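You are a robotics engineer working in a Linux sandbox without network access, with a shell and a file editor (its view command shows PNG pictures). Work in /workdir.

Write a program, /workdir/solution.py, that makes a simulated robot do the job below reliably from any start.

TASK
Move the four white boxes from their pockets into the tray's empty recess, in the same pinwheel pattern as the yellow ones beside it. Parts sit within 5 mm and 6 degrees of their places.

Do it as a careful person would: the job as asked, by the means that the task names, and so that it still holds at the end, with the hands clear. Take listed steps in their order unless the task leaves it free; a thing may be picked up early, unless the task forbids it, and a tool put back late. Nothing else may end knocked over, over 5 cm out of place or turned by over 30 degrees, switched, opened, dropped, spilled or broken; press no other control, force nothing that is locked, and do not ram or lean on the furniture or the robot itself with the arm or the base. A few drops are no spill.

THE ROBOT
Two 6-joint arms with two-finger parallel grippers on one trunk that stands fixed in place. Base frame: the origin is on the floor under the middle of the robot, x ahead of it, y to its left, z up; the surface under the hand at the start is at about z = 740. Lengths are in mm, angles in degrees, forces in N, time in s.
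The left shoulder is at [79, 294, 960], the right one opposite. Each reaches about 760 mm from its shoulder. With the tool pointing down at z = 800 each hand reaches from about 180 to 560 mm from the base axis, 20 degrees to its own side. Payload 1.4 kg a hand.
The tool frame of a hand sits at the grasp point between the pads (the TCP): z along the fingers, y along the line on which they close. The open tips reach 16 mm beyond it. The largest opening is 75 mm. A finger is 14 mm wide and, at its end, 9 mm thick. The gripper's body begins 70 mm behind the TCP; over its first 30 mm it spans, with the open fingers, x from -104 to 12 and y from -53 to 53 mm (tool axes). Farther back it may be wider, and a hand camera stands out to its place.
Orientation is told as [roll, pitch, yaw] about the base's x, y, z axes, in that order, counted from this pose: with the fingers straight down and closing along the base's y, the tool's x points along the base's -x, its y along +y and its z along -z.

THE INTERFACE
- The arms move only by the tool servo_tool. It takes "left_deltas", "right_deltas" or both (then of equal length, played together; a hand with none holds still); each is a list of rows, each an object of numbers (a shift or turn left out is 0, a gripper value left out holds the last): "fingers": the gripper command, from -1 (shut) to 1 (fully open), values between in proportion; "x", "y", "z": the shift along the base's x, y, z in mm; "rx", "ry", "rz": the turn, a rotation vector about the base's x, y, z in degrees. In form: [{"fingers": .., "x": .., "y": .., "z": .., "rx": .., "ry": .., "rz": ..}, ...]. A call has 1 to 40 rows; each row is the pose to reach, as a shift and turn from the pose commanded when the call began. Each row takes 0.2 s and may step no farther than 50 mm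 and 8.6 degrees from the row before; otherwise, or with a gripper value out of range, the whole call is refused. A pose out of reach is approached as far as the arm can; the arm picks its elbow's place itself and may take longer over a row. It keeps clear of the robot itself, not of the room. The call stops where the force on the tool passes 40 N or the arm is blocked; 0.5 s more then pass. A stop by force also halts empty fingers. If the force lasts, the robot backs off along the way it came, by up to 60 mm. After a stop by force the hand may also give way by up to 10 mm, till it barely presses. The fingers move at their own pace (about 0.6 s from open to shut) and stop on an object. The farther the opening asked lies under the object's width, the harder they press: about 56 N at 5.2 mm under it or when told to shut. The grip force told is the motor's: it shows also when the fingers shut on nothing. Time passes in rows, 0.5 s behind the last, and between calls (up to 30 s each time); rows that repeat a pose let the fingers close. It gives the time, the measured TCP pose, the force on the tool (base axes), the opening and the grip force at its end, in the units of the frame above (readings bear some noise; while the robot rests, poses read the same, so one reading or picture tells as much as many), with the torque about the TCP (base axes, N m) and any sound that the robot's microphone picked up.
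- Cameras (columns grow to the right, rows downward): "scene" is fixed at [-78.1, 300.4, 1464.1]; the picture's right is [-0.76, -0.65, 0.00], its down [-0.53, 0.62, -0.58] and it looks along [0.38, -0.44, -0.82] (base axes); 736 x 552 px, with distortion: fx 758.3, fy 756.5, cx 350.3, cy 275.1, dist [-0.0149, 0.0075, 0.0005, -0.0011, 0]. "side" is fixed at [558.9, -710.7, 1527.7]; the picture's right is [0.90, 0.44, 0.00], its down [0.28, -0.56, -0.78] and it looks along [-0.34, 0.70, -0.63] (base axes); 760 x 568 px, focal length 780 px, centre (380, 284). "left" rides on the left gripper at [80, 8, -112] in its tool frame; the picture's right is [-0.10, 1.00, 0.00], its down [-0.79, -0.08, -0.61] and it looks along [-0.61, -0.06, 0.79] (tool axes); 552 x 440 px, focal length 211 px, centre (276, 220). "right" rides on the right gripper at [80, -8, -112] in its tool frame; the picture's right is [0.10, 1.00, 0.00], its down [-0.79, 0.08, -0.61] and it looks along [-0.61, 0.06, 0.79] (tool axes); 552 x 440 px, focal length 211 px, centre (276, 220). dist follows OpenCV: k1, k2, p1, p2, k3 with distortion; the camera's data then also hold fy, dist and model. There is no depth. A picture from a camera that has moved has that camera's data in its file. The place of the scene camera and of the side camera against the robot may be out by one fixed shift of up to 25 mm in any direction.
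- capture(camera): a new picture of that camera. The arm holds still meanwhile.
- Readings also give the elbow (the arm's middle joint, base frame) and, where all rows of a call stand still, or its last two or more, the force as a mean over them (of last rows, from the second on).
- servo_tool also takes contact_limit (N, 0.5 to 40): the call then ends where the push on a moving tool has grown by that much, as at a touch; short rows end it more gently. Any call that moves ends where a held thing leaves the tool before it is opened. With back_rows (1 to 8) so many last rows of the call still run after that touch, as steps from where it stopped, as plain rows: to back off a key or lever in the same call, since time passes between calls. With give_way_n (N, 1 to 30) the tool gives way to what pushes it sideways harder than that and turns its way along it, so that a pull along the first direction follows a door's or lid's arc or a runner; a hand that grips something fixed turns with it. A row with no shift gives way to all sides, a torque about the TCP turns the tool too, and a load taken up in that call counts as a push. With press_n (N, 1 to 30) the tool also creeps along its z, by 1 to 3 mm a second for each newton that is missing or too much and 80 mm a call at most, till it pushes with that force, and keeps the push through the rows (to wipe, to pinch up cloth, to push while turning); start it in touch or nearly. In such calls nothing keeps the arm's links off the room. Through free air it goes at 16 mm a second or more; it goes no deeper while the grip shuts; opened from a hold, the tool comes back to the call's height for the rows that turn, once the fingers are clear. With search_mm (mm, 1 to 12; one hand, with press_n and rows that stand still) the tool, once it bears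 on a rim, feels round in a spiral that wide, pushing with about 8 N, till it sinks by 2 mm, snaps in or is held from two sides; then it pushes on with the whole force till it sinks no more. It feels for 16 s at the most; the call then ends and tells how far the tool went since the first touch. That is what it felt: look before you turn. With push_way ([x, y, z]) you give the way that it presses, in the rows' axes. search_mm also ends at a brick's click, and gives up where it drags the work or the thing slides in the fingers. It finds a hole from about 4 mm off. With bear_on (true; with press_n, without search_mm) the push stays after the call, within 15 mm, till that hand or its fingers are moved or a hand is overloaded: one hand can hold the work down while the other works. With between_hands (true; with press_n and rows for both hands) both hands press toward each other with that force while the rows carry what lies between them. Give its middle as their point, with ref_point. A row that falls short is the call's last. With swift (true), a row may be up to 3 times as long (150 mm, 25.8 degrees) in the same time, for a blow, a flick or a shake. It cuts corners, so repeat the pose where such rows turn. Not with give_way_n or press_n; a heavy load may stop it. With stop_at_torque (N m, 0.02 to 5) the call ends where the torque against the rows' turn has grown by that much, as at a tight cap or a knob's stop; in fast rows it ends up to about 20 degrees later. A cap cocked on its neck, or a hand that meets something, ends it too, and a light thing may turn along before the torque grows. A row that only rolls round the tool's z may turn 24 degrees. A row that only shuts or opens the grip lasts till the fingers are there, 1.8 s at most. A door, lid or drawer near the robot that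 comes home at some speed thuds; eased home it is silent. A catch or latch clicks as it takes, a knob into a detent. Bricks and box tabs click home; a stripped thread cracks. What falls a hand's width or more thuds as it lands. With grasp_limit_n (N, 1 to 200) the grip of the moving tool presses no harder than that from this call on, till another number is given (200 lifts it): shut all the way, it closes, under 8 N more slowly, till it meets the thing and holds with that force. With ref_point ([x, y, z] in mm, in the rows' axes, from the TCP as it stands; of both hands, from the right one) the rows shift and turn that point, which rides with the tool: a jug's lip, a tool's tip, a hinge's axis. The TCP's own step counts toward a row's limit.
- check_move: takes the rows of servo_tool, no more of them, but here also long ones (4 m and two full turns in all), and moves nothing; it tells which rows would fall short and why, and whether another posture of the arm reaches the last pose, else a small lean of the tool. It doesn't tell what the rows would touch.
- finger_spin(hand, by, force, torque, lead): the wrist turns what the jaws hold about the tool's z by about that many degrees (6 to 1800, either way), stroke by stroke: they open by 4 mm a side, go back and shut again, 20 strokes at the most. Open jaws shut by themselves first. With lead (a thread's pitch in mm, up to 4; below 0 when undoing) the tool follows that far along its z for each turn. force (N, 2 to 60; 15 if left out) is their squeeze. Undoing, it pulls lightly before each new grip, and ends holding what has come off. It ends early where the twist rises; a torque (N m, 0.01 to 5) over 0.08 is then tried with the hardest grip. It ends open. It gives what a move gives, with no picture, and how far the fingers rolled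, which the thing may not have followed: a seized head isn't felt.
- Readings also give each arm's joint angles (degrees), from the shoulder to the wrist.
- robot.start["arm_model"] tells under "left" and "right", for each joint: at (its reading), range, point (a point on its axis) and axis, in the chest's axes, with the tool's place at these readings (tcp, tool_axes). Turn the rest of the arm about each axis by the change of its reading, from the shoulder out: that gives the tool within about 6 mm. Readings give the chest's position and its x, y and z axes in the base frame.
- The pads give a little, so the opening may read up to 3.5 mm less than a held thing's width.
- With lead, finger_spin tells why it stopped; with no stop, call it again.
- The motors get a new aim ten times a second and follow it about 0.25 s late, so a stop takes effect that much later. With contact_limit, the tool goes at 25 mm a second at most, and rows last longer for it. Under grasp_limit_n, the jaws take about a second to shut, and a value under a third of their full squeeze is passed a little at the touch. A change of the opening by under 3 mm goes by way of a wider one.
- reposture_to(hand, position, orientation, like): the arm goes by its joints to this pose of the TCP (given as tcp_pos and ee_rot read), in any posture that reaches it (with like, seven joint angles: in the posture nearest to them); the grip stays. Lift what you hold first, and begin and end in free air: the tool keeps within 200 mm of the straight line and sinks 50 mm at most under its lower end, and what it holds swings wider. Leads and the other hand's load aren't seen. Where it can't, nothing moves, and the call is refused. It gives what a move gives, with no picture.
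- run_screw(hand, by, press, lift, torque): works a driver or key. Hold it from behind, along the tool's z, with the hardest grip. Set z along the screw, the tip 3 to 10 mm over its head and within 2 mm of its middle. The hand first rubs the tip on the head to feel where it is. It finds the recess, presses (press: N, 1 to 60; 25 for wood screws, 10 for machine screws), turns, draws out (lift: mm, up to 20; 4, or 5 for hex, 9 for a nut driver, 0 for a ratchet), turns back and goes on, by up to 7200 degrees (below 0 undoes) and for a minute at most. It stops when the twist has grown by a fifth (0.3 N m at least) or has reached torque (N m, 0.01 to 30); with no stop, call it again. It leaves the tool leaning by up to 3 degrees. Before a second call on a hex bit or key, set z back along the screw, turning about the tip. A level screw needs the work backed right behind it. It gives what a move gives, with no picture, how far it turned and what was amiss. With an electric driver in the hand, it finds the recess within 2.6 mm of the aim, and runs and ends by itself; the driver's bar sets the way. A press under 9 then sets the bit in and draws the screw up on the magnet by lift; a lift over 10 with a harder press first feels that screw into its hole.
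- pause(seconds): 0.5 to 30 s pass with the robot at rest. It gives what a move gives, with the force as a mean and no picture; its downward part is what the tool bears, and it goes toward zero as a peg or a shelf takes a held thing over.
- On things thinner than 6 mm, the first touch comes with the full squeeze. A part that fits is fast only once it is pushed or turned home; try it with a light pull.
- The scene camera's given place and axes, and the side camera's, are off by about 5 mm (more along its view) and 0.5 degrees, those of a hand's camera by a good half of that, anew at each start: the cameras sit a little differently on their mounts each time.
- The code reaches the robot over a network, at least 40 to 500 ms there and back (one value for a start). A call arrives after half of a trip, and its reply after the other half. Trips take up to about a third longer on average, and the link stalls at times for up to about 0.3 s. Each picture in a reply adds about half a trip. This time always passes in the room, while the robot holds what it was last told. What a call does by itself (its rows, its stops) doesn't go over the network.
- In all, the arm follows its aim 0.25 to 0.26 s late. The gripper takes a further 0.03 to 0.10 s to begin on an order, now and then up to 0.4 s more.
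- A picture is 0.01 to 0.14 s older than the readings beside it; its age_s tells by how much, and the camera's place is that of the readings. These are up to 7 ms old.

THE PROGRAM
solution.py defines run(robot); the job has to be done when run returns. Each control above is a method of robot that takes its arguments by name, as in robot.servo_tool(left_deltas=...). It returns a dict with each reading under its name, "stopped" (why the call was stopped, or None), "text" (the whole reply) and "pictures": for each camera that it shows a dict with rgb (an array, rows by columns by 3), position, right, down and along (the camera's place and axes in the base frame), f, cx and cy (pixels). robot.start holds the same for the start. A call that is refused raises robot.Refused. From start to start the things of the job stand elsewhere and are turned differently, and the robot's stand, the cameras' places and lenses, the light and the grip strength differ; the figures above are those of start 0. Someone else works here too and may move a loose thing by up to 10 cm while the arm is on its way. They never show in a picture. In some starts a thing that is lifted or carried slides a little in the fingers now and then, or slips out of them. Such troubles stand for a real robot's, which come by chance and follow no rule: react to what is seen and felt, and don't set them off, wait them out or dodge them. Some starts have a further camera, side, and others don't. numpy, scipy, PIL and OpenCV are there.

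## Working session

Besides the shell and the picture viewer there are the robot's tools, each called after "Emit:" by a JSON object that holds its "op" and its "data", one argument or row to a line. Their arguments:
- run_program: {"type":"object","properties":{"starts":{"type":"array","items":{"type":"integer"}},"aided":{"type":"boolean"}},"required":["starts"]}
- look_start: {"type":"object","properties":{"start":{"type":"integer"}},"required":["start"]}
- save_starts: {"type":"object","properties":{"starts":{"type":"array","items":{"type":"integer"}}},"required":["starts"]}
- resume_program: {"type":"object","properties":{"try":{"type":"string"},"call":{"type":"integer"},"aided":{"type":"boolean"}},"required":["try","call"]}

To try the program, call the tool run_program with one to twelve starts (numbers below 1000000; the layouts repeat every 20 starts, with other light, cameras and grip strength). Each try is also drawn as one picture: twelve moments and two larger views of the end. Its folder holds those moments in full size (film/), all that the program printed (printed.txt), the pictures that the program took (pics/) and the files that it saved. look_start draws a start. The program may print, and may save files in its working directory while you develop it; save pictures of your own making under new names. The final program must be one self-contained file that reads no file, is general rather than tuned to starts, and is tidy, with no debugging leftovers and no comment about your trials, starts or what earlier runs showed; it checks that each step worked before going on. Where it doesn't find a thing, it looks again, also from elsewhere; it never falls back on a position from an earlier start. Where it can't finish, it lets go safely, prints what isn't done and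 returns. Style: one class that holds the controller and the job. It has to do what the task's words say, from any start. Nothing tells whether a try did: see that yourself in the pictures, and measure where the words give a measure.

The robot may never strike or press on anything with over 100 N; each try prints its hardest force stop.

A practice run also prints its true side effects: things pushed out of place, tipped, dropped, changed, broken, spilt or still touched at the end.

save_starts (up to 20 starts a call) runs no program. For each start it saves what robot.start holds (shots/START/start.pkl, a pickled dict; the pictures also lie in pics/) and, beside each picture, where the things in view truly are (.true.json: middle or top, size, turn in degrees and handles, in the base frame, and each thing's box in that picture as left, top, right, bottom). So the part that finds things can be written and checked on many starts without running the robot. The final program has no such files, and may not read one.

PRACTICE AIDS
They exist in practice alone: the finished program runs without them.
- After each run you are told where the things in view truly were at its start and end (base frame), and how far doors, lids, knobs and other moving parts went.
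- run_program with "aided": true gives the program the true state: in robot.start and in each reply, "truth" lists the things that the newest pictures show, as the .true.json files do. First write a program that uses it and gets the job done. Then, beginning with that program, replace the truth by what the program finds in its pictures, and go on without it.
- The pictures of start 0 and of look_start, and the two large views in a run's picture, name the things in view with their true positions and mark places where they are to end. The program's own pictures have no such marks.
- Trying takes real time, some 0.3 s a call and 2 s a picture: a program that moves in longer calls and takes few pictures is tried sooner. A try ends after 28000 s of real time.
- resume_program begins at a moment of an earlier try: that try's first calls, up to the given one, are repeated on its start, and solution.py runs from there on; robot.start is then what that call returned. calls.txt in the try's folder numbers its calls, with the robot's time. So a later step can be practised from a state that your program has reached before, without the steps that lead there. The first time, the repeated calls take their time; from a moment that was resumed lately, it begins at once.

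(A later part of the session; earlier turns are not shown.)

```bash
cd /workdir/dev; cat p1_vision.py
```

```text
    # ---- Pictures and edge fitting

    @staticmethod
    def develop(picture):
        """A picture with the layers that the edge search uses, and its camera's pose as read."""
        rgb = cv2.GaussianBlur(picture["rgb"].astype(np.float32), (0, 0), 0.6)
        red, green, blue = cv2.split(rgb)
        total = red + green + blue + 20
        yellowness = (np.minimum(red, green) - blue) / total
        greenness = (green - red) / total
        read = shift(*picture["position"])
        axes = np.c_[picture["right"], picture["down"], picture["along"]]
        read[:3, :3] = Rotation.from_matrix(axes).as_matrix()
        return SimpleNamespace(
            rgb=rgb, tint=cv2.merge([yellowness, greenness, np.log(total)]), read=read,
            focal=picture["f"], centre=np.array([picture["cx"], picture["cy"]]) - 0.5,
            clear=np.ones(total.shape, np.uint8))

    @staticmethod
    def pixels(view, points):
        """Where points, given in the camera's frame, show in the picture."""
        return points[..., :2] / np.maximum(points[..., 2:], 1.0) * view.focal + view.centre

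    @staticmethod
    def sample(layer, pixels):
        pixels = pixels.astype(np.float32)
        flat = pixels.reshape(len(pixels), -1, 2)
        values = cv2.remap(layer, flat[..., 0], flat[..., 1], cv2.INTER_LINEAR)
        return values.reshape(pixels.shape[:-1] + layer.shape[2:])

    @staticmethod
    def hidden(eye, points, solids):
        """Which points lie behind or in one of the solids, each a pose and a half size."""
        result = np.zeros(len(points), bool)
        for pose, half in solids:
            local = inverse(pose)
            origin = carried(local, eye)
            ray = carried(local, points) - origin + 1e-9
            first, second = (-half - origin) / ray, (half - origin) / ray
            enter, leave = np.minimum(first, second).max(1), np.maximum(first, second).min(1)
            result |= (enter < leave) & (enter < 1) & (leave > 0)
        return result

    def profiles(self, view, pose, edges, window):
        """For each edge sample in sight, how much it looks like its edge at offsets across it."""
        points = carried(pose, edges[:, :3])
        spot = self.pixels(view, points)
        height, width = view.clear.shape
        seen = (points[:, 2] > 25) & np.all((spot > 3) & (spot < [width - 4, height - 4]), axis=1)
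        column, row = spot[seen].round().astype(int).T
        seen[seen] = (view.clear[row, column] > 0) | (edges[seen, 9] == DARK)
        edges, spot = edges[seen], spot[seen]
        if not len(edges):
            return None
        along = self.pixels(view, carried(pose, edges[:, :3] + edges[:, 3:6])) - spot
        along /= np.linalg.norm(along, axis=1, keepdims=True) + 1e-9
        across = np.c_[-along[:, 1], along[:, 0]]
        outward = self.pixels(view, carried(pose, edges[:, :3] + edges[:, 6:9])) - spot
        across *= np.where((outward * across).sum(1) < 0, -1, 1)[:, None]
        offsets = np.arange(-window - 2, window + 2.01, 0.25)
        grid = (spot[:, None, None] + across[:, None, None] * offsets[:, None, None]
                + along[:, None, None] * np.array([-1.5, 0.0, 1.5])[:, None])
        rgb, tint = self.sample(view.rgb, grid).mean(2), self.sample(view.tint, grid).mean(2)
        level = rgb.mean(2)
        step = np.linalg.norm(rgb[:, 5:-11] - rgb[:, 11:-5], axis=2) / (level.mean(1)[:, None] + 10)
        drop = tint[:, :-16] - tint[:, 16:]
        groove = (np.minimum(level[:, 2:-14], level[:, 14:-2]) - level[:, 8:-8]) / (level[:, 8:-8] + 10)
        ridge = (level[:, 8:-8] - np.maximum(level[:, 2:-14], level[:, 14:-2])) / (level[:, 8:-8] + 10)
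        by_kind = np.stack([step * np.clip(drop[..., 0] / 0.15, 0, 1),
                            step * np.clip(-drop[..., 1] / 0.04, 0, 1),
                            2 * groove, step, step + 4 * ridge.clip(0),
                            step * np.clip(-drop[..., 2] / 0.3, 0, 1)])
        response = by_kind[edges[:, 9].astype(int), np.arange(len(edges))]
        return SimpleNamespace(edges=edges, spot=spot, across=across, offsets=offsets[8:-8], response=response)

    @staticmethod
    def matches(found, window):
        """The best offset of each profile, to a fraction of a pixel, and whether it is a clear one."""
        response, offsets = found.response, found.offsets
        peak = np.zeros_like(response, bool)
        peak[:, 1:-1] = (response[:, 1:-1] > response[:, :-2]) & (response[:, 1:-1] >= response[:, 2:])
        merit = peak * np.sqrt(np.clip(response, 0, 0.6)) * np.exp(-0.5 * (offsets / window) ** 2)
        best = np.clip(merit.argmax(1), 1, len(offsets) - 2)
        rows = np.arange(len(best))
        before, top, after = (response[rows, best + k] for k in (-1, 0, 1))
        fraction = np.clip(0.5 * (before - after) / (before - 2 * top + after - 1e-9), -1, 1)
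        return offsets[best] + 0.25 * fraction, peak[rows, best] & (top > 0.06)

    def fit(self, view, pose, edges_from, prior, spread, windows, pivot=np.eye(4)):
        """Fits a body's pose in the camera's frame to its edges in the picture, starting from pose.

        edges_from(eye) gives the edge samples that show from that point, in the body's frame.
        spread tells how far the body may lie from prior, along and about the axes of pivot.
        Returns the pose, the share of samples that agree with it, their number, and the product of both.
        """
        stiffness = np.diag(1 / np.square(np.asarray(spread, float)))
        result = SimpleNamespace(pose=pose, share=0.0, count=0, merit=0.0)
        for window in windows:
            found = self.profiles(view, result.pose, edges_from(inverse(result.pose)[:3, 3]), window)
            if found is None:
                break
            offset, clear = self.matches(found, window)
            goal = found.spot + found.across * offset[:, None]
            local, across, scale = carried(inverse(pivot), found.edges[:, :3]), found.across, max(0.35, window / 4)
            frame = result.pose @ pivot
            for _ in range(4):
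                points = carried(frame, local)
                miss = ((goal - self.pixels(view, points)) * across).sum(1)
                pull = np.c_[across, -(across * points[:, :2]).sum(1) / points[:, 2]]
                pull = (pull * view.focal / points[:, 2:]) @ frame[:3, :3]
                slope = np.c_[pull, np.radians(np.cross(local, pull))]
                weight = clear / (1 + (miss / scale) ** 2) / (3 * scale) ** 2
                home = gap(inverse(frame) @ prior @ pivot, np.eye(4))
                step = np.linalg.solve(slope.T @ (slope * weight[:, None]) + stiffness,
                                       slope.T @ (miss * weight) + stiffness @ home)
                frame = frame @ moved(np.eye(4), step)
            agree = clear & (np.abs(miss) < 0.8)
            result = SimpleNamespace(pose=frame @ inverse(pivot), share=agree.mean(), count=int(agree.sum()),
                                     merit=agree.mean() * agree.sum())
        return result

    def slid_into_place(self, view, pose, edges, window):
        """The pose after the swing of the camera that lays the edges best onto the picture's."""
        found = self.profiles(view, pose, edges, window)
        if found is None:
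            return pose
        response = cv2.dilate(np.clip(found.response, 0, 0.3).astype(np.float32), np.ones((1, 17)))
        steps = np.arange(-window, window + 1, 2.0)
        swings = np.array(list(product(steps, steps, np.arange(-4.5, 5, 1.5) * window / 30)))
        x, y = ((found.spot - view.centre) / view.focal).T
        flow = np.stack([np.c_[1 + x * x, x * y], np.c_[x * y, 1 + y * y],
                         np.radians(np.c_[-y, x]) * view.focal])
        index = ((swings @ (flow * found.across).sum(2) + window) * 4).round().astype(int)
        inside = (index >= 0) & (index < response.shape[1])
        votes = (response[np.arange(len(x)), np.clip(index, 0, response.shape[1] - 1)] * inside).sum(1)
        right, down, roll = swings[votes.argmax()]
        return turn(np.degrees(-down / view.focal), np.degrees(right / view.focal), roll) @ pose

    # ---- The shapes

    def beam(self):
        return inverse(self.tray) @ shift(*BEAM), BEAM_HALF

    def fixtures(self):
        """The yellow pattern, the robot's beam and the tray's handles, as poses and half sizes."""
        handles = [(shift(*middle), np.array(half)) for middle, half in HANDLE_BARS]
        return [(shift(*PATTERN, FLOOR + BOX_HALF[2]), PATTERN_HALF), self.beam(), *handles]

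    def solids(self, without=None):
        """The fixtures and the white boxes."""
        return self.fixtures() + [(box.pose, box.half) for box in self.boxes if box is not without]

    def screens(self, without=None):
        """The solids as they block the view: the beam's place is only roughly known, the handles are round."""
        margins = [-0.4, -10.0] + [-2.0] * len(HANDLE_BARS) + [1.3] * len(self.boxes)
        return [(pose, half + margin) for (pose, half), margin in zip(self.solids(without), margins)]

    def tray_edges(self, eye):
        rows = []
        for start, end, outward in sides(np.zeros(2), TRAY_HALF):
            facing = (eye[:2] - start) @ outward > 0
            for z, kind in ((0.0, RIM), (TRAY_TOP, STEP)) if facing else ((TRAY_TOP, RIM),):
                rows.append(edge([*start, z], [*end, z], [*outward, 0], kind, 7, 14))
        hollows = [(RECESS, RECESS_HALF)] + [
            (pocket, POCKET_HALF) for pocket in POCKETS
            if all(np.linalg.norm(box.pose[:2, 3] - pocket) > 20 for box in self.boxes)]
        for middle, half in hollows:
            for start, end, outward in sides(middle, half):
                if (eye[:2] - start) @ outward < 0:
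                    rows.append(edge([*start, FLOOR + 2], [*end, FLOOR + 2], [*outward, 0], GROOVE, 4, 4))
        top = FLOOR + 2 * BOX_HALF[2] - 0.2
        for start, end, outward in sides(PATTERN, PATTERN_HALF):
            facing = (eye[:2] - start) @ outward > 0
            rows.append(edge([*start, top], [*end, top], [*outward, 0], STEP if facing else YELLOW, 6))
            if facing and (eye[:2] - start) @ outward > 0.25 * eye[2]:
                rows.append(edge([*start + outward, TRAY_TOP - 1], [*end + outward, TRAY_TOP - 1],
                                 [*outward, 0], YELLOW, 6))
        rows = np.vstack(rows)
        base = shift(z=FLOOR / 2), np.r_[TRAY_HALF, FLOOR / 2] - 0.2
        return rows[~self.hidden(eye, rows[:, :3], [base, *self.screens()])]

    def box_edges(self, box, pose, eye):
        """The box's rounded edges that show from eye, in its own frame; a resting box's foot is left out."""
        rows, normals = [], np.eye(3)
        for axis, first, second in product(range(3), (-1, 1), (-1, 1)):
            faces = first * normals[axis - 1], second * normals[axis - 2]
            middle = (faces[0] + faces[1]) * (box.half - BEVEL)
            sight = (eye - middle) / np.linalg.norm(eye - middle)
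            narrow, wide = sorted(faces, key=lambda face: face @ sight)
            foot = middle[2] < 0 and box is not self.held
            sliver = 0 < narrow @ sight < 0.08 and wide[2] == 0
            if wide @ sight > 0.08 and not foot and not sliver:
                crease = narrow @ sight > 0.08
                bulge = narrow + wide if crease else narrow * (wide @ sight) - wide * min(0, narrow @ sight)
                middle = middle + BEVEL * bulge / np.linalg.norm(bulge)
                run = normals[axis] * box.half
                rows.append(edge(middle - run, middle + run, narrow, CREASE if crease else STEP, 2.5))
        rows = np.vstack(rows)
        solids = self.screens(without=box) + [(shift(z=TRAY_TOP / 2), np.r_[TRAY_HALF, TRAY_TOP / 2])]
        return rows[~self.hidden(carried(pose, eye), carried(pose, rows[:, :3]), solids)]

    @staticmethod
    def finger_outline(opening, side):
        return [(line + [0, opening / 2, 0]) * [1, side, 1] for line in (FINGER_FRONT, FINGER_BACK)]

    def finger_edges(self, opening):
        rows = []
        for side in (-1, 1):
            front, back = self.finger_outline(opening, side)
            for line, outward in ((front, side), (back[:4], -side)):
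                rows += [edge(start, end, [0, outward, 0], DARK, 1.5, 2)
                         for start, end in zip(line[:-1], line[1:])]
        return np.vstack(rows)

    def mask_gripper(self, view, opening):
        """Marks what the hand's own fingers and body hide."""
        outlines = [[[7, -70, -50], [7, 70, -50], [7, 70, -110], [7, -70, -110]]]
        for side in (-1, 1):
            front, back = self.finger_outline(opening, side)
            outlines.append(np.vstack([front[::-1], back]))
        for outline in outlines:
            spots = self.pixels(view, carried(inverse(view.mount), outline))
            cv2.fillPoly(view.clear, [spots.round().astype(np.int32)], 0)
        view.clear = cv2.erode(view.clear, np.ones((7, 7), np.uint8))

    def calibrate(self, view, arm, opening):
        """Finds from the open fingers where the camera really sits on the hand."""
        edges = self.finger_edges(opening)
        nominal = inverse(arm.read_mount)
        trials = [self.fit(view, shift(z=depth) @ nominal, lambda eye: edges, nominal, [6, 6, 6, 0.2, 0.2, 0.2],
                           (12, 8, 5, 3, 2, 1.5)) for depth in (-8, 0, 8)]
        arm.mount_fits.append(max(trials, key=lambda trial: trial.share))
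        best = max(fit.share for fit in arm.mount_fits)
        steps = [gap(inverse(fit.pose), arm.read_mount) for fit in arm.mount_fits if fit.share >= 0.85 * best]
        arm.mount = moved(arm.read_mount, np.median(steps, axis=0))

    # ---- Finding the tray

    def fit_tray(self, view, guess, doubt, offsets=((0,) * 6,)):
        """Fits the tray's pose in the camera's frame, from a guess and from offsets to it.

        doubt tells by how many millimetres and degrees the guess may have the hand wrong.
        """
        pivot = inverse(view.mount @ guess)
        trials = []
        for offset in offsets:
            start = guess @ pivot @ moved(np.eye(4), np.array(offset)) @ inverse(pivot)
            if doubt[0] > 3:
                start = self.slid_into_place(view, start, self.tray_edges(inverse(start)[:3, 3]),
                                             24 if doubt[0] < 12 else 34)
            trials.append(self.fit(view, start, self.tray_edges, guess, np.repeat(doubt, 3), (6, 4, 2.5, 1.5), pivot))
        return best_fit(trials)

    def yellow_spots(self, view):
        """The base-frame places of yellow patches as large as the pattern, the likeliest first."""
        count, labels = cv2.connectedComponents(
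            cv2.morphologyEx((view.tint[..., 0] > 0.2).astype(np.uint8), cv2.MORPH_CLOSE, np.ones((5, 5))))
        spots = []
        for label in range(1, count):
            rows, columns = np.nonzero(labels == label)
            rays = np.c_[(np.c_[columns, rows] - view.centre) / view.focal, np.ones(len(rows))]
            rays = rays @ view.read[:3, :3].T
            if len(rows) < 80 or rays[:, 2].max() > -0.2:
                continue
            points = view.read[:3, 3] + rays * (TABLE_Z + FLOOR + 18 - view.read[2, 3]) / rays[:, 2:]
            middle, size, _ = cv2.minAreaRect(points[:, :2].astype(np.float32))
            if 25 < min(size) and max(size) < 150 and 100 < middle[0] < 800 and abs(middle[1]) < 550:
                spots.append((np.abs(np.array(size) - 90).sum(), np.array(middle)))
        return [middle for _, middle in sorted(spots, key=lambda spot: spot[0])]

    def find_tray(self, view):
        """The tray's pose in the camera's frame, found afresh; None where it doesn't show."""
        trials = []
        for spot in self.yellow_spots(view)[:2]:
            guesses = [inverse(view.read) @ shift(*spot, TABLE_Z) @ turn(z=angle) @ shift(*-PATTERN)
                       for angle in range(0, 360, 6)]
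            guesses.sort(key=lambda guess: -self.tray_likeness(view, guess))
            trials += [self.fit_tray(view, guess, (25, 5)) for guess in guesses[:4]]
        trials = [trial for trial in trials if trial.share > 0.4 and trial.count > 70]
        if trials:
            return self.fit_tray(view, best_fit(trials).pose, (25, 5), SCATTER).pose
        return None

    def tray_likeness(self, view, pose):
        """How far the mat is green just outside the tray's outline and not inside it."""
        ring = np.vstack([np.linspace(start, end, 15) for start, end, _ in sides(np.zeros(2), TRAY_HALF)])
        green = []
        for scale in (1.1, 0.9):
            spot = self.pixels(view, carried(pose, np.c_[ring * scale, np.full(len(ring), TRAY_TOP)]))
            green.append(self.sample(view.tint, spot[None])[0, :, 1] > 0.04)
        return green[0].sum() - 2 * green[1].sum()
```

```bash
cd /workdir/dev; cat p2_boxes.py
```

```text
    # ---- Finding the white boxes

    @staticmethod
    def ground(place):
        """The height of the surface on which a box with its middle at this place rests."""
        place = np.asarray(place)[..., :2]
        sunk = np.all(np.abs(place - RECESS) < RECESS_HALF - 11, axis=-1)
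        for pocket in POCKETS:
            sunk = sunk | np.all(np.abs(place - pocket) < 4, axis=-1)
        return np.where(sunk, FLOOR, np.where(np.all(np.abs(place) < TRAY_HALF, axis=-1), TRAY_TOP, 0.0))

    def plan_view(self, view, layer, frame, size, scale):
        """The layer as it would lie on a level plane, with the frame's origin in the middle."""
        to_camera = view.tray @ frame @ shift(-size * scale / 2, -size * scale / 2)
        lens = np.array([[view.focal, 0, view.centre[0]], [0, view.focal, view.centre[1]], [0, 0, 1]])
        mapping = lens @ (to_camera[:3, [0, 1, 3]] * [scale, scale, 1])
        plan = cv2.warpPerspective(layer, mapping, (size, size), flags=cv2.INTER_LINEAR | cv2.WARP_INVERSE_MAP)
        depth = mapping[2, 0] * np.arange(size) + mapping[2, 1] * np.arange(size)[:, None] + mapping[2, 2]
        plan[depth < 30] = 0
        return plan

    def lid_candidates(self, view, half, count):
        """Poses at which the picture shows an even, pale rectangle like the top of such a box."""
        scale, size = 2.0, 360
        long, short = (half[:2] / scale).round().astype(int)
        pale = (view.tint[..., 0] < 0.1) & (np.abs(view.tint[..., 1]) < 0.035) & (view.rgb.mean(2) > 70)
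        layers = cv2.merge([view.tint[..., 2], np.float32(pale), np.float32(view.clear)])
        found = []
        for ground, angle in product((0.0, FLOOR, TRAY_TOP), range(0, 180, 6)):
            frame = shift(-40, -20, ground + 2 * half[2]) @ turn(z=angle)
            light, pale, clear = cv2.split(self.plan_view(view, layers, frame, size, scale))
            inner = (2 * long - 3, 2 * short - 3)
            rough = np.sqrt(np.abs(cv2.blur(light * light, inner) - cv2.blur(light, inner) ** 2))
            sidelong, endlong = cv2.blur(light, (long - 1, 1)), cv2.blur(light, (1, 2 * short - 3))
            steps = [np.roll(endlong, sign * (long - 1), 1) - np.roll(endlong, sign * (long + 1), 1)
                     for sign in (-1, 1)]
            steps += [np.roll(np.roll(sidelong, sign * (short - 1), 0) - np.roll(sidelong, sign * (short + 1), 0),
                              end * (long // 2), 1) for sign in (-1, 1) for end in (-1, 1)]
            score = np.mean([np.sqrt(np.clip(np.maximum(step, -0.6 * step), 0, 0.4)) for step in steps], axis=0)
            score = (score - rough) * (cv2.blur(pale * clear, inner) > 0.85)
            rows, columns = np.nonzero((score > 0.2) & (score == cv2.dilate(score, np.ones((7, 7)))))
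            places = carried(frame, np.c_[(np.c_[columns, rows] - size / 2) * scale, np.zeros(len(rows))])
            found += [(score[row, column], shift(*place[:2], ground + half[2]) @ turn(z=angle))
                      for row, column, place in zip(rows, columns, places) if self.ground(place) == ground]
        best = []
        for _, pose in sorted(found, key=lambda item: -item[0]):
            if all(np.linalg.norm(pose[:2, 3] - other[:2, 3]) > 10 for other in best):
                best.append(pose)
        return best[:count]

    def fit_box(self, view, box, prior, spread, windows, pivot=np.eye(4), start=None):
        """Fits a box's pose in the tray frame; also gives how well the picture bears it out."""
        start = prior if start is None else start
        fit = self.fit(view, view.tray @ start, lambda eye: self.box_edges(box, start, eye),
                       view.tray @ prior, spread, windows, pivot)
        fit.pose = inverse(view.tray) @ fit.pose
        return fit

    def lid_looks(self, view, box):
        """The brightness and unevenness of a box's top, and how it stands out from what lies around it."""
        def shown(points):
            points = carried(box.pose, np.c_[points, np.full(len(points), box.half[2])])
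            spot = self.pixels(view, carried(view.tray, points))[None]
            seen = self.sample(view.clear, spot)[0] > 0
            seen &= ~self.hidden(inverse(view.tray)[:3, 3], points, self.screens(without=box))
            return np.log(self.sample(view.rgb, spot)[0].mean(1) + 5), seen

        grid = np.array(list(product(np.linspace(-1, 1, 13), np.linspace(-1, 1, 7)))) * (box.half[:2] - 3)
        light, seen = shown(grid)
        if seen.mean() < 0.4:
            return None
        contrast = []
        for start, end, outward in sides(np.zeros(2), box.half):
            line = np.linspace(start, end, 14)[1:-1]
            (inside, seen_in), *outside = (shown(line + reach * outward) for reach in (-3, 2.5, 5))
            both = seen_in & outside[0][1] & outside[1][1]
            if both.sum() > 3:
                contrast.append(min(abs(np.median((inside - level)[both])) for level, _ in outside))
        return SimpleNamespace(light=np.exp(np.median(light[seen])), rough=light[seen].std(),
                               contrast=np.mean(contrast) if contrast else 0.0)
```

```bash
cd /workdir/dev; cat p3_arm.py p4_look.py
```

```text
    # ---- Reach and clearance

    def arm_model(self, hand):
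        """An arm's joints and camera mount, and what has been learnt of its errors."""
        model = self.state["arm_model"][hand]
        chest = shift(*self.state["chest position"])
        chest[:3, :3] = np.transpose(self.state["chest axes"])
        tool = shift(*model["tcp"])
        tool[:3, :3] = Rotation.from_matrix(np.transpose(model["tool_axes"])).as_matrix()
        real = np.any(model["axis"], axis=1)
        at, limits, axes, points = (np.array(model[key], float)[real] for key in ("at", "range", "axis", "point"))
        limits += [JOINT_MARGIN, -JOINT_MARGIN]
        limits[2, 0] = ELBOW_LEAST
        mount = inverse(self.read(hand)) @ self.develop(self.state["pictures"][hand]).read
        return SimpleNamespace(at=at, limits=limits, axes=axes @ chest[:3, :3].T, points=carried(chest, points),
                               tool=chest @ tool, read_mount=mount, mount=mount, mount_fits=[],
                               error=np.zeros(6), looked_from=shift(z=2000))

    def reach(self, hand, poses):
        """For tool poses in the tray frame: how much the joints have to spare, the elbow above all, or -1."""
        arm = self.arms[hand]
        goals = np.array([moved(self.tray @ pose, -arm.error) for pose in poses])
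        angles = np.tile(arm.at, (len(goals), 1))
        weight = np.array([1, 1, 1, 4, 4, 4.0])
        for _ in range(30):
            chain, axes, points = np.tile(np.eye(4), (len(goals), 1, 1)), [], []
            for axis, point, change in zip(arm.axes, arm.points, (angles - arm.at).T):
                axes.append(chain[:, :3, :3] @ axis)
                points.append(chain[:, :3, :3] @ point + chain[:, :3, 3])
                link = np.tile(np.eye(4), (len(goals), 1, 1))
                link[:, :3, :3] = Rotation.from_rotvec(np.outer(change, axis), degrees=True).as_matrix()
                link[:, :3, 3] = point - link[:, :3, :3] @ point
                chain = chain @ link
            tool = chain @ arm.tool
            twist = Rotation.from_matrix(goals[:, :3, :3] @ tool[:, :3, :3].transpose(0, 2, 1))
            miss = np.c_[goals[:, :3, 3] - tool[:, :3, 3], twist.as_rotvec(degrees=True)] * weight
            slope = np.stack([np.c_[np.radians(np.cross(axis, tool[:, :3, 3] - point)), axis] * weight
                              for axis, point in zip(axes, points)], axis=1)
            step = np.linalg.solve(slope @ slope.transpose(0, 2, 1) + 0.05 * np.eye(6), slope @ miss[..., None])
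            angles = np.clip(angles + np.clip(step[..., 0], -15, 15), *arm.limits.T)
        spare = (np.minimum(angles - arm.limits[:, 0], arm.limits[:, 1] - angles) * [2, 2, 1, 2, 2, 2]).min(1)
        return np.where(np.linalg.norm(miss, axis=1) < 0.5, spare, -1.0)

    @staticmethod
    def hand_points(opening, play=0.0):
        """Points all over the gripper and its camera in the tool frame, with the fingers closing by play."""
        points = []
        for back, bottom, thickness in FINGER_STEPS:
            across = np.linspace(max(0.0, opening - play) / 2, opening / 2 + thickness, 3)
            points += product(np.linspace(back, 7, round(-back / 9) + 2), np.r_[-across, across], (bottom, bottom - 8))
        wide = 37 + opening / 3
        points += product(np.linspace(-104, 12, 12), np.linspace(-wide, wide, 12), [-52])
        points += product((-104, -46, 12), (-wide, wide), (-76, -100))
        return np.vstack([points, CAMERA_BODY + corners(CAMERA_HALF)])

    @staticmethod
    def clearance(poses, points, solids, margin=0.0):
        """For each pose, the least distance from the points that ride with it to the solids."""
        poses = np.array(poses)
        cloud = points @ poses[:, :3, :3].transpose(0, 2, 1) + poses[:, None, :3, 3]
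        least = np.full(len(poses), np.inf)
        for pose, half in solids:
            beyond = np.abs(carried(inverse(pose), cloud)) - half - margin
            distance = np.linalg.norm(np.maximum(beyond, 0), axis=2) + np.minimum(beyond.max(2), 0)
            least = np.minimum(least, distance.min(1))
        return least

    def doubt(self, pose):
        """By how many millimetres and degrees the arm's error at this pose may differ from the last seen."""
        distance, angle = np.linalg.norm(gap(pose, self.arms[self.hand].looked_from).reshape(2, 3), axis=1)
        return min(18, 1 + 0.04 * distance + 0.1 * angle), min(4, 0.3 + 0.008 * distance + 0.03 * angle)

    def passable(self, poses):
        """Whether the hand and its load can pass through these tool poses without a look."""
        points = self.hand_points(self.opening())
        if self.held is not None:
            points = np.vstack([points, carried(self.held.grip, sole(self.held.half))])
        sway = np.array([3 + self.doubt(pose)[0] for pose in poses])
        margin = np.c_[sway, sway, np.full(len(sway), 13)][:, None]
        clutter = np.eye(4), np.array([2000, 2000, CLUTTER_TOP])
        return self.clearance(poses, points, [clutter, *self.solids(without=self.held)], margin).min() > 0

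    # ---- Moving

    def read(self, hand):
        """The tool's pose in the base frame, as the motors tell it."""
        pose = shift(*self.state[f"{hand}_tcp_pos"])
        pose[:3, :3] = Rotation.from_euler("xyz", self.state[f"{hand}_ee_rot"], degrees=True).as_matrix()
        return pose @ DOWNWARD

    def tool(self):
        """The working tool's pose in the tray frame: its reading, corrected by the last picture."""
        return inverse(self.tray) @ moved(self.read(self.hand), self.arms[self.hand].error)

    def opening(self):
        return self.state[f"{self.hand}_opening"]

    def rows(self, start, poses):
        """Rows that lead through poses, as shifts and turns from start, all in the tray frame."""
        steps = [gap(self.tray @ pose, self.tray @ start) for pose in poses]
        return [dict(zip(("x", "y", "z", "rx", "ry", "rz"), map(float, step))) for step in steps]

    def servo(self, rows, **options):
        """Plays rows with the working hand. A stop, or a box that has gone, is a setback."""
        before = self.read(self.hand)
        reply = self.robot.servo_tool(**{f"{self.hand}_deltas": rows}, **options)
        self.state.update(reply)
        asked = np.array([rows[-1].get(axis, 0.0) for axis in "xyz"])
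        self.strain += (asked - gap(self.read(self.hand), before)[:3]) @ self.tray[:3, :3]
        if reply["stopped"]:
            self.strain[:] = 0
        if self.held is not None:
            self.held.pose = self.tool() @ self.held.grip
            if self.opening() < self.held.width - 6:
                self.forget(self.held)
                raise Setback("the box slipped out of the fingers")
        if reply["stopped"]:
            raise Setback(f"the arm stopped: {reply['stopped']}")

    @staticmethod
    def path(start, goals, pace):
        """Poses from start through the goals, at most pace millimetres apart."""
        poses = []
        for goal in goals:
            swing = 2 * np.linalg.norm(gap(between(start, goal, 0.5), start)[3:])
            count = int(np.ceil(max(np.linalg.norm(gap(goal, start)[:3]) / pace, swing / 6.5, 1e-3)))
            poses += [between(start, goal, (k + 1) / count) for k in range(count)]
            start = goal
        return poses

    def move(self, *goals, pace=6.0):
        """Moves through tool poses in the tray frame and comes to rest at the last."""
        start = self.tool()
        poses = self.path(start, goals, pace)
        poses.append(poses[-1])
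        for first in range(0, len(poses), 38):
            part = poses[first:first + 38]
            self.servo(self.rows(start, part))
            start = part[-1]
        if np.linalg.norm(self.strain) > STRAIN_LIMIT:
            self.relax()
            raise Setback("the hand is held up")

    def relax(self, slack=(2, 2, 3)):
        """Takes the strain out of the arm, but for some slack, by bringing its aim back to where it is."""
        excess = self.strain - np.clip(self.strain, -np.array(slack), slack)
        if np.abs(excess).max() > 1:
            start = self.tool()
            self.servo(self.rows(start, self.path(start, [shift(*-excess) @ start] * 2, 8)))
        self.strain[:] = 0

    def nudge(self, x=0.0, y=0.0, z=0.0, pace=6.0):
        self.move(shift(x, y, z) @ self.tool(), pace=pace)

    def set_fingers(self, opening):
        if abs(opening - self.opening()) > 1.5:
            self.servo([{"fingers": float(np.clip(2 * opening / 75 - 1, -1, 1))}] * 3)

    def travel(self, goal):
        """Goes to a tool pose over all that is in the way; in tight room it looks before coming down."""
        self.relax((8, 8, 8))
        start = self.tool()
        for height in np.arange(0, 200, 6.0) + min(start[2, 3], goal[2, 3]):
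            lifted, over = (shift(z=max(0.0, height - pose[2, 3])) @ pose for pose in (start, goal))
            if self.passable([lifted, *self.path(lifted, [over], 10)]):
                break
        if self.passable(self.path(over, [goal], 10)):
            self.move(lifted, over, goal, pace=25.0)
        else:
            self.move(lifted, over, pace=25.0)
            for _ in range(3):
                self.look()
                if np.abs(gap(over, self.tool())[[0, 1, 3, 4, 5]]).max() < 3:
                    break
                self.move(over)
            self.move(goal, pace=10.0)
        self.strain[:] = 0

    def engage(self, hand):
        """Makes this the working hand, with the other one out of its way."""
        if hand != self.hand:
            self.hand = HANDS[1 - HANDS.index(hand)]
            self.park()
            self.hand = hand

    def park(self):
        goal = inverse(self.tray) @ shift(*PARKING[self.hand]) @ DOWNWARD
        if np.linalg.norm(gap(goal, self.tool())[:3]) > 40:
            self.travel(goal)

    # ---- Looking

    def prepare(self, picture, camera):
        """A developed picture, with the camera's mount and the tool's pose as read; a fixed camera is its own tool."""
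        view = self.develop(picture)
        view.mount, view.tool_read = np.eye(4), view.read
        if camera in HANDS:
            arm, opening = self.arms[camera], self.state[f"{camera}_opening"]
            if opening > 70 and len(arm.mount_fits) < 7:
                self.calibrate(view, arm, opening)
            view.mount, view.tool_read = arm.mount, view.read @ inverse(arm.read_mount)
            self.mask_gripper(view, opening)
        return view

    def capture(self, camera):
        return self.prepare(self.robot.capture(camera=camera)["pictures"][camera], camera)

    def learn_error(self, view, arm):
        arm.looked_from = inverse(view.mount @ view.tray)
        arm.error = gap(self.tray @ arm.looked_from, view.tool_read)

    def look(self):
        """Takes a picture with the working hand, and learns from it where that hand really is."""
        arm, view = self.arms[self.hand], self.capture(self.hand)
        tool = inverse(self.tray) @ moved(view.tool_read, arm.error)
        expected, doubt = inverse(tool @ view.mount), self.doubt(tool)
        fit = self.fit_tray(view, expected, doubt)
        if doubt[0] > 4 or fit.share < 0.68:
            wider = self.fit_tray(view, expected, np.maximum(doubt, (4, 1)), SCATTER)
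            fit = wider if wider.merit > 1.2 * fit.merit else fit
        view.tray = fit.pose
        if fit.share < 0.5 or fit.count < 20:
            found = self.find_tray(view)
            view.tray = expected if found is None else found
            miss = gap(inverse(view.mount @ view.tray), tool)
            if np.linalg.norm(miss[:3]) > 12 + 1.5 * doubt[0] or abs(miss[5]) > 3 + 1.5 * doubt[1]:
                self.follow_tray(self.tray @ tool @ view.mount @ view.tray)
        self.learn_error(view, arm)
        return view

    def follow_tray(self, pose):
        """Notes that the tray has been moved to this pose, and with it all boxes but those on the table."""
        before, self.tray = self.tray, shift(*pose[:2, 3], TABLE_Z) @ turn(z=heading(pose))
        for box in self.boxes:
            if not self.ground(box.pose[:3, 3]):
                box.pose = inverse(self.tray) @ before @ box.pose

    def place_tray(self, views):
        """Sets the tray's pose in the base frame from those views that show it; tells whether any does."""
        for view in views.values():
            view.tray = self.find_tray(view)
        views = {camera: view for camera, view in views.items() if view.tray is not None}
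        if not views:
            return False
        poses = {camera: view.tool_read @ view.mount @ view.tray for camera, view in views.items()}
        bearing = turn(z=heading(poses[max(poses, key=lambda camera: camera not in HANDS)]))
        places = [view.tool_read[:2, 3] - (bearing @ inverse(view.mount @ view.tray))[:2, 3]
                  if camera in HANDS else poses[camera][:2, 3] for camera, view in views.items()]
        self.tray = shift(*np.median(places, axis=0), TABLE_Z) @ bearing
        for hand in set(HANDS) & set(views):
            self.learn_error(views[hand], self.arms[hand])
        return True

    def locate_tray(self):
        """Finds the tray in the first pictures, else in new ones from other places."""
        pictures = self.robot.start["pictures"]
        if self.place_tray({camera: self.prepare(picture, camera) for camera, picture in pictures.items()}):
            return
        for (x, y), (hand, side) in product(((300, 130), (360, 260), (330, 20)), zip(HANDS, (1, -1))):
            self.engage(hand)
            self.travel(inverse(self.tray) @ shift(x, y * side, 950) @ DOWNWARD)
            if self.place_tray({camera: self.capture(camera) for camera in (hand, "scene")}):
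                return
        raise Setback("the tray is nowhere to be seen")

    def learn_pattern(self, view):
        """Reads from the seams between the yellow boxes which way their pinwheel turns."""
        top = FLOOR + 2 * BOX_HALF[2]
        strength = {}
        for side in (1, -1):
            seams = []
            for angle in range(0, 360, 90):
                ends = carried(shift(*PATTERN, top) @ turn(z=angle), [[14.3, 17 * side, 0], [14.3, 41 * side, 0]])
                seams.append(edge(*ends, turn(z=angle)[:3, 0], GROOVE, 2))
            found = self.profiles(view, view.tray, np.vstack(seams), 1.5)
            strength[side] = 0.0 if found is None else found.response.max(1).clip(0).sum()
        side = max(strength, key=strength.get)
        if strength[side] > 1.0 + 2 * strength[-side]:
            place = shift(*SLOT_OFFSET * [-1, side], FLOOR + BOX_HALF[2])
            self.slots = [SimpleNamespace(pose=shift(*RECESS) @ turn(z=angle * side) @ place,
                                          inward=np.array([1, -side]), pushes=0)
                          for angle in (90, 0, 270, 180)]

    def occupant(self, slot):
        """The box that sits flat in the recess at this slot, if there is one."""
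        for box in self.boxes:
            offset = inverse(slot.pose) @ box.pose
            top = carried(box.pose, corners(box.half))[:, 2].max() - FLOOR
            if (box is not self.held and np.linalg.norm(offset[:2, 3]) < 9 and abs(offset[1, 0]) < 0.12
                    and abs(offset[2, 0]) < 0.06 and abs(offset[2, 1]) < 0.1 and top < 2 * BOX_HALF[2] + 3.2):
                return box
        return None

    def unplaced(self):
        placed = [self.occupant(slot) for slot in self.slots]
        return [box for box in self.boxes if not any(box is other for other in placed)]

    def forget(self, box):
        self.boxes = [other for other in self.boxes if other is not box]
        self.lost_at = [box.pose[:2, 3], *self.lost_at[:2]]
        if box is self.held:
            self.held = None

    def at_rest(self, box):
        """The box's pose made level on its ground, unless it plainly leans or lies on something."""
        place = box.pose[:3, 3]
        level = shift(*place[:2], self.ground(place) + box.half[2]) @ turn(z=heading(box.pose))
        return level if tilt(box.pose) < 4 and abs(level[2, 3] - place[2]) < 3 else box.pose

    def refit(self, view, box, least_share=0.6):
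        """Brings a resting box's pose up to date; tells whether the picture shows it there."""
        prior = self.at_rest(box)
        trials = [self.fit_box(view, box, prior, [4, 4, 1.2, 2, 2, 5], windows)
                  for windows in ((3, 2, 1.5), (7, 4, 2.5, 1.5))]
        if max(trial.share for trial in trials) < 0.7:
            trials += [self.fit_box(view, box, prior, [8, 8, 3, 6, 6, 8], (6, 4, 2.5, 1.5),
                                    start=prior @ moved(np.eye(4), offset * [1, 1, 0.5, 2.5, 2.5, 2.5]))
                       for offset in SCATTER]
        fit = best_fit(trials)
        sunken = fit.pose[2, 3] < min(self.ground(fit.pose[:3, 3]), FLOOR) + box.half[2] - 4.5
        if fit.share < least_share or fit.count < 22 or sunken:
            return False
        box.pose = fit.pose
        return True

    def is_box(self, view, box):
        looks = self.lid_looks(view, box)
        return (looks is not None and box.share > 0.68 and box.count > 40 and looks.rough < 0.13
                and looks.light > 90 and looks.contrast > 0.15)

    def sighting(self, view, guess, half, spread, windows):
        """A box fitted to the picture from a guess at its pose."""
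        box = self.fit_box(view, SimpleNamespace(half=half), guess, spread, windows)
        box.half = half
        return box

    def sight_box(self, view, guess):
        """The box that best explains a top which shows where that of a level box at guess would."""
        level = self.sighting(view, guess, BOX_HALF, [3, 3, 1, 1, 1, 4], (3, 2, 1.5))
        level.merit *= 1.2
        boxes = [level]
        lid = carried(guess, [0, 0, BOX_HALF[2]])
        sight = inverse(view.tray)[:3, 3] - lid
        for half, rise, roll, pitch in POSTURES if 0.3 < level.share < 0.88 else ():
            pose = shift(*lid + sight * rise / sight[2]) @ turn(z=heading(guess)) @ turn(roll, pitch) @ shift(z=-half[2])
            box = self.sighting(view, pose, half, [5, 5, 3, 6, 6, 6], (6, 4, 2.5, 1.5))
            if box.share > 0.78:
                boxes.append(box)
        return best_fit(boxes)

    def spot_boxes(self, view):
        """Adds the white boxes that the picture shows and that are not known yet, the clearest first."""
        def apart(pose):
            return self.clearance([pose], np.linspace(-1, 1, 5)[:, None] * [18, 0, 0], self.solids())[0] > 6

        guesses = [shift(*pocket, FLOOR + BOX_HALF[2]) for pocket in POCKETS] + [slot.pose for slot in self.slots]
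        guesses += self.lid_candidates(view, BOX_HALF, 10)
        while len(self.boxes) < 4:
            sighted = [(guess, self.sight_box(view, guess)) for guess in guesses]
            sighted = [(guess, box) for guess, box in sighted if box.share > 0.5 and apart(box.pose)]
            boxes = [box for _, box in sighted if self.is_box(view, box)]
            if not boxes:
                break
            self.boxes.append(best_fit(boxes))
            guesses = [guess for guess, box in sighted if apart(box.pose)]

    def outlook(self, x, y, height=170):
        """Brings a hand over this place, high enough to see a good part of the table; tells whether one gets there."""
        poses = [shift(x - back, y, height) @ turn(y=-lean) @ DOWNWARD
                 for back, lean in ((0, 0), (0, 10), (0, 20), (30, 20), (70, 20), (110, 20), (-30, 0), (-60, 0))]
        free = self.clearance(poses, self.hand_points(75), [self.beam()]) > 25
        ease = {hand: np.minimum(self.reach(hand, poses), 20) * free for hand in (self.hand, *HANDS)}
        hand = max(ease, key=lambda hand: ease[hand].max() + 5 * (hand == self.hand))
        if ease[hand].max() <= 0:
            return False
        self.engage(hand)
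        self.travel(poses[ease[hand].argmax()])
        self.set_fingers(75)
        return True

    def survey(self):
        """Checks the boxes at the recess, then looks around until the pattern and all four boxes are known."""
        near = [box for box in self.boxes if np.linalg.norm(box.pose[:2, 3] - RECESS) < 65]
        if near and self.outlook(*RECESS, height=110):
            view = self.look()
            for box in near:
                if not self.refit(view, box, 0.72):
                    self.forget(box)
            if len(self.boxes) < 4:
                self.spot_boxes(view)
        for x, y in self.lost_at + OUTLOOKS:
            if self.slots and len(self.boxes) == 4:
                break
            if self.outlook(x, y):
                view = self.look()
                if not self.slots:
                    self.learn_pattern(view)
                self.spot_boxes(view)
        if len(self.boxes) == 4:
            self.lost_at = []
```

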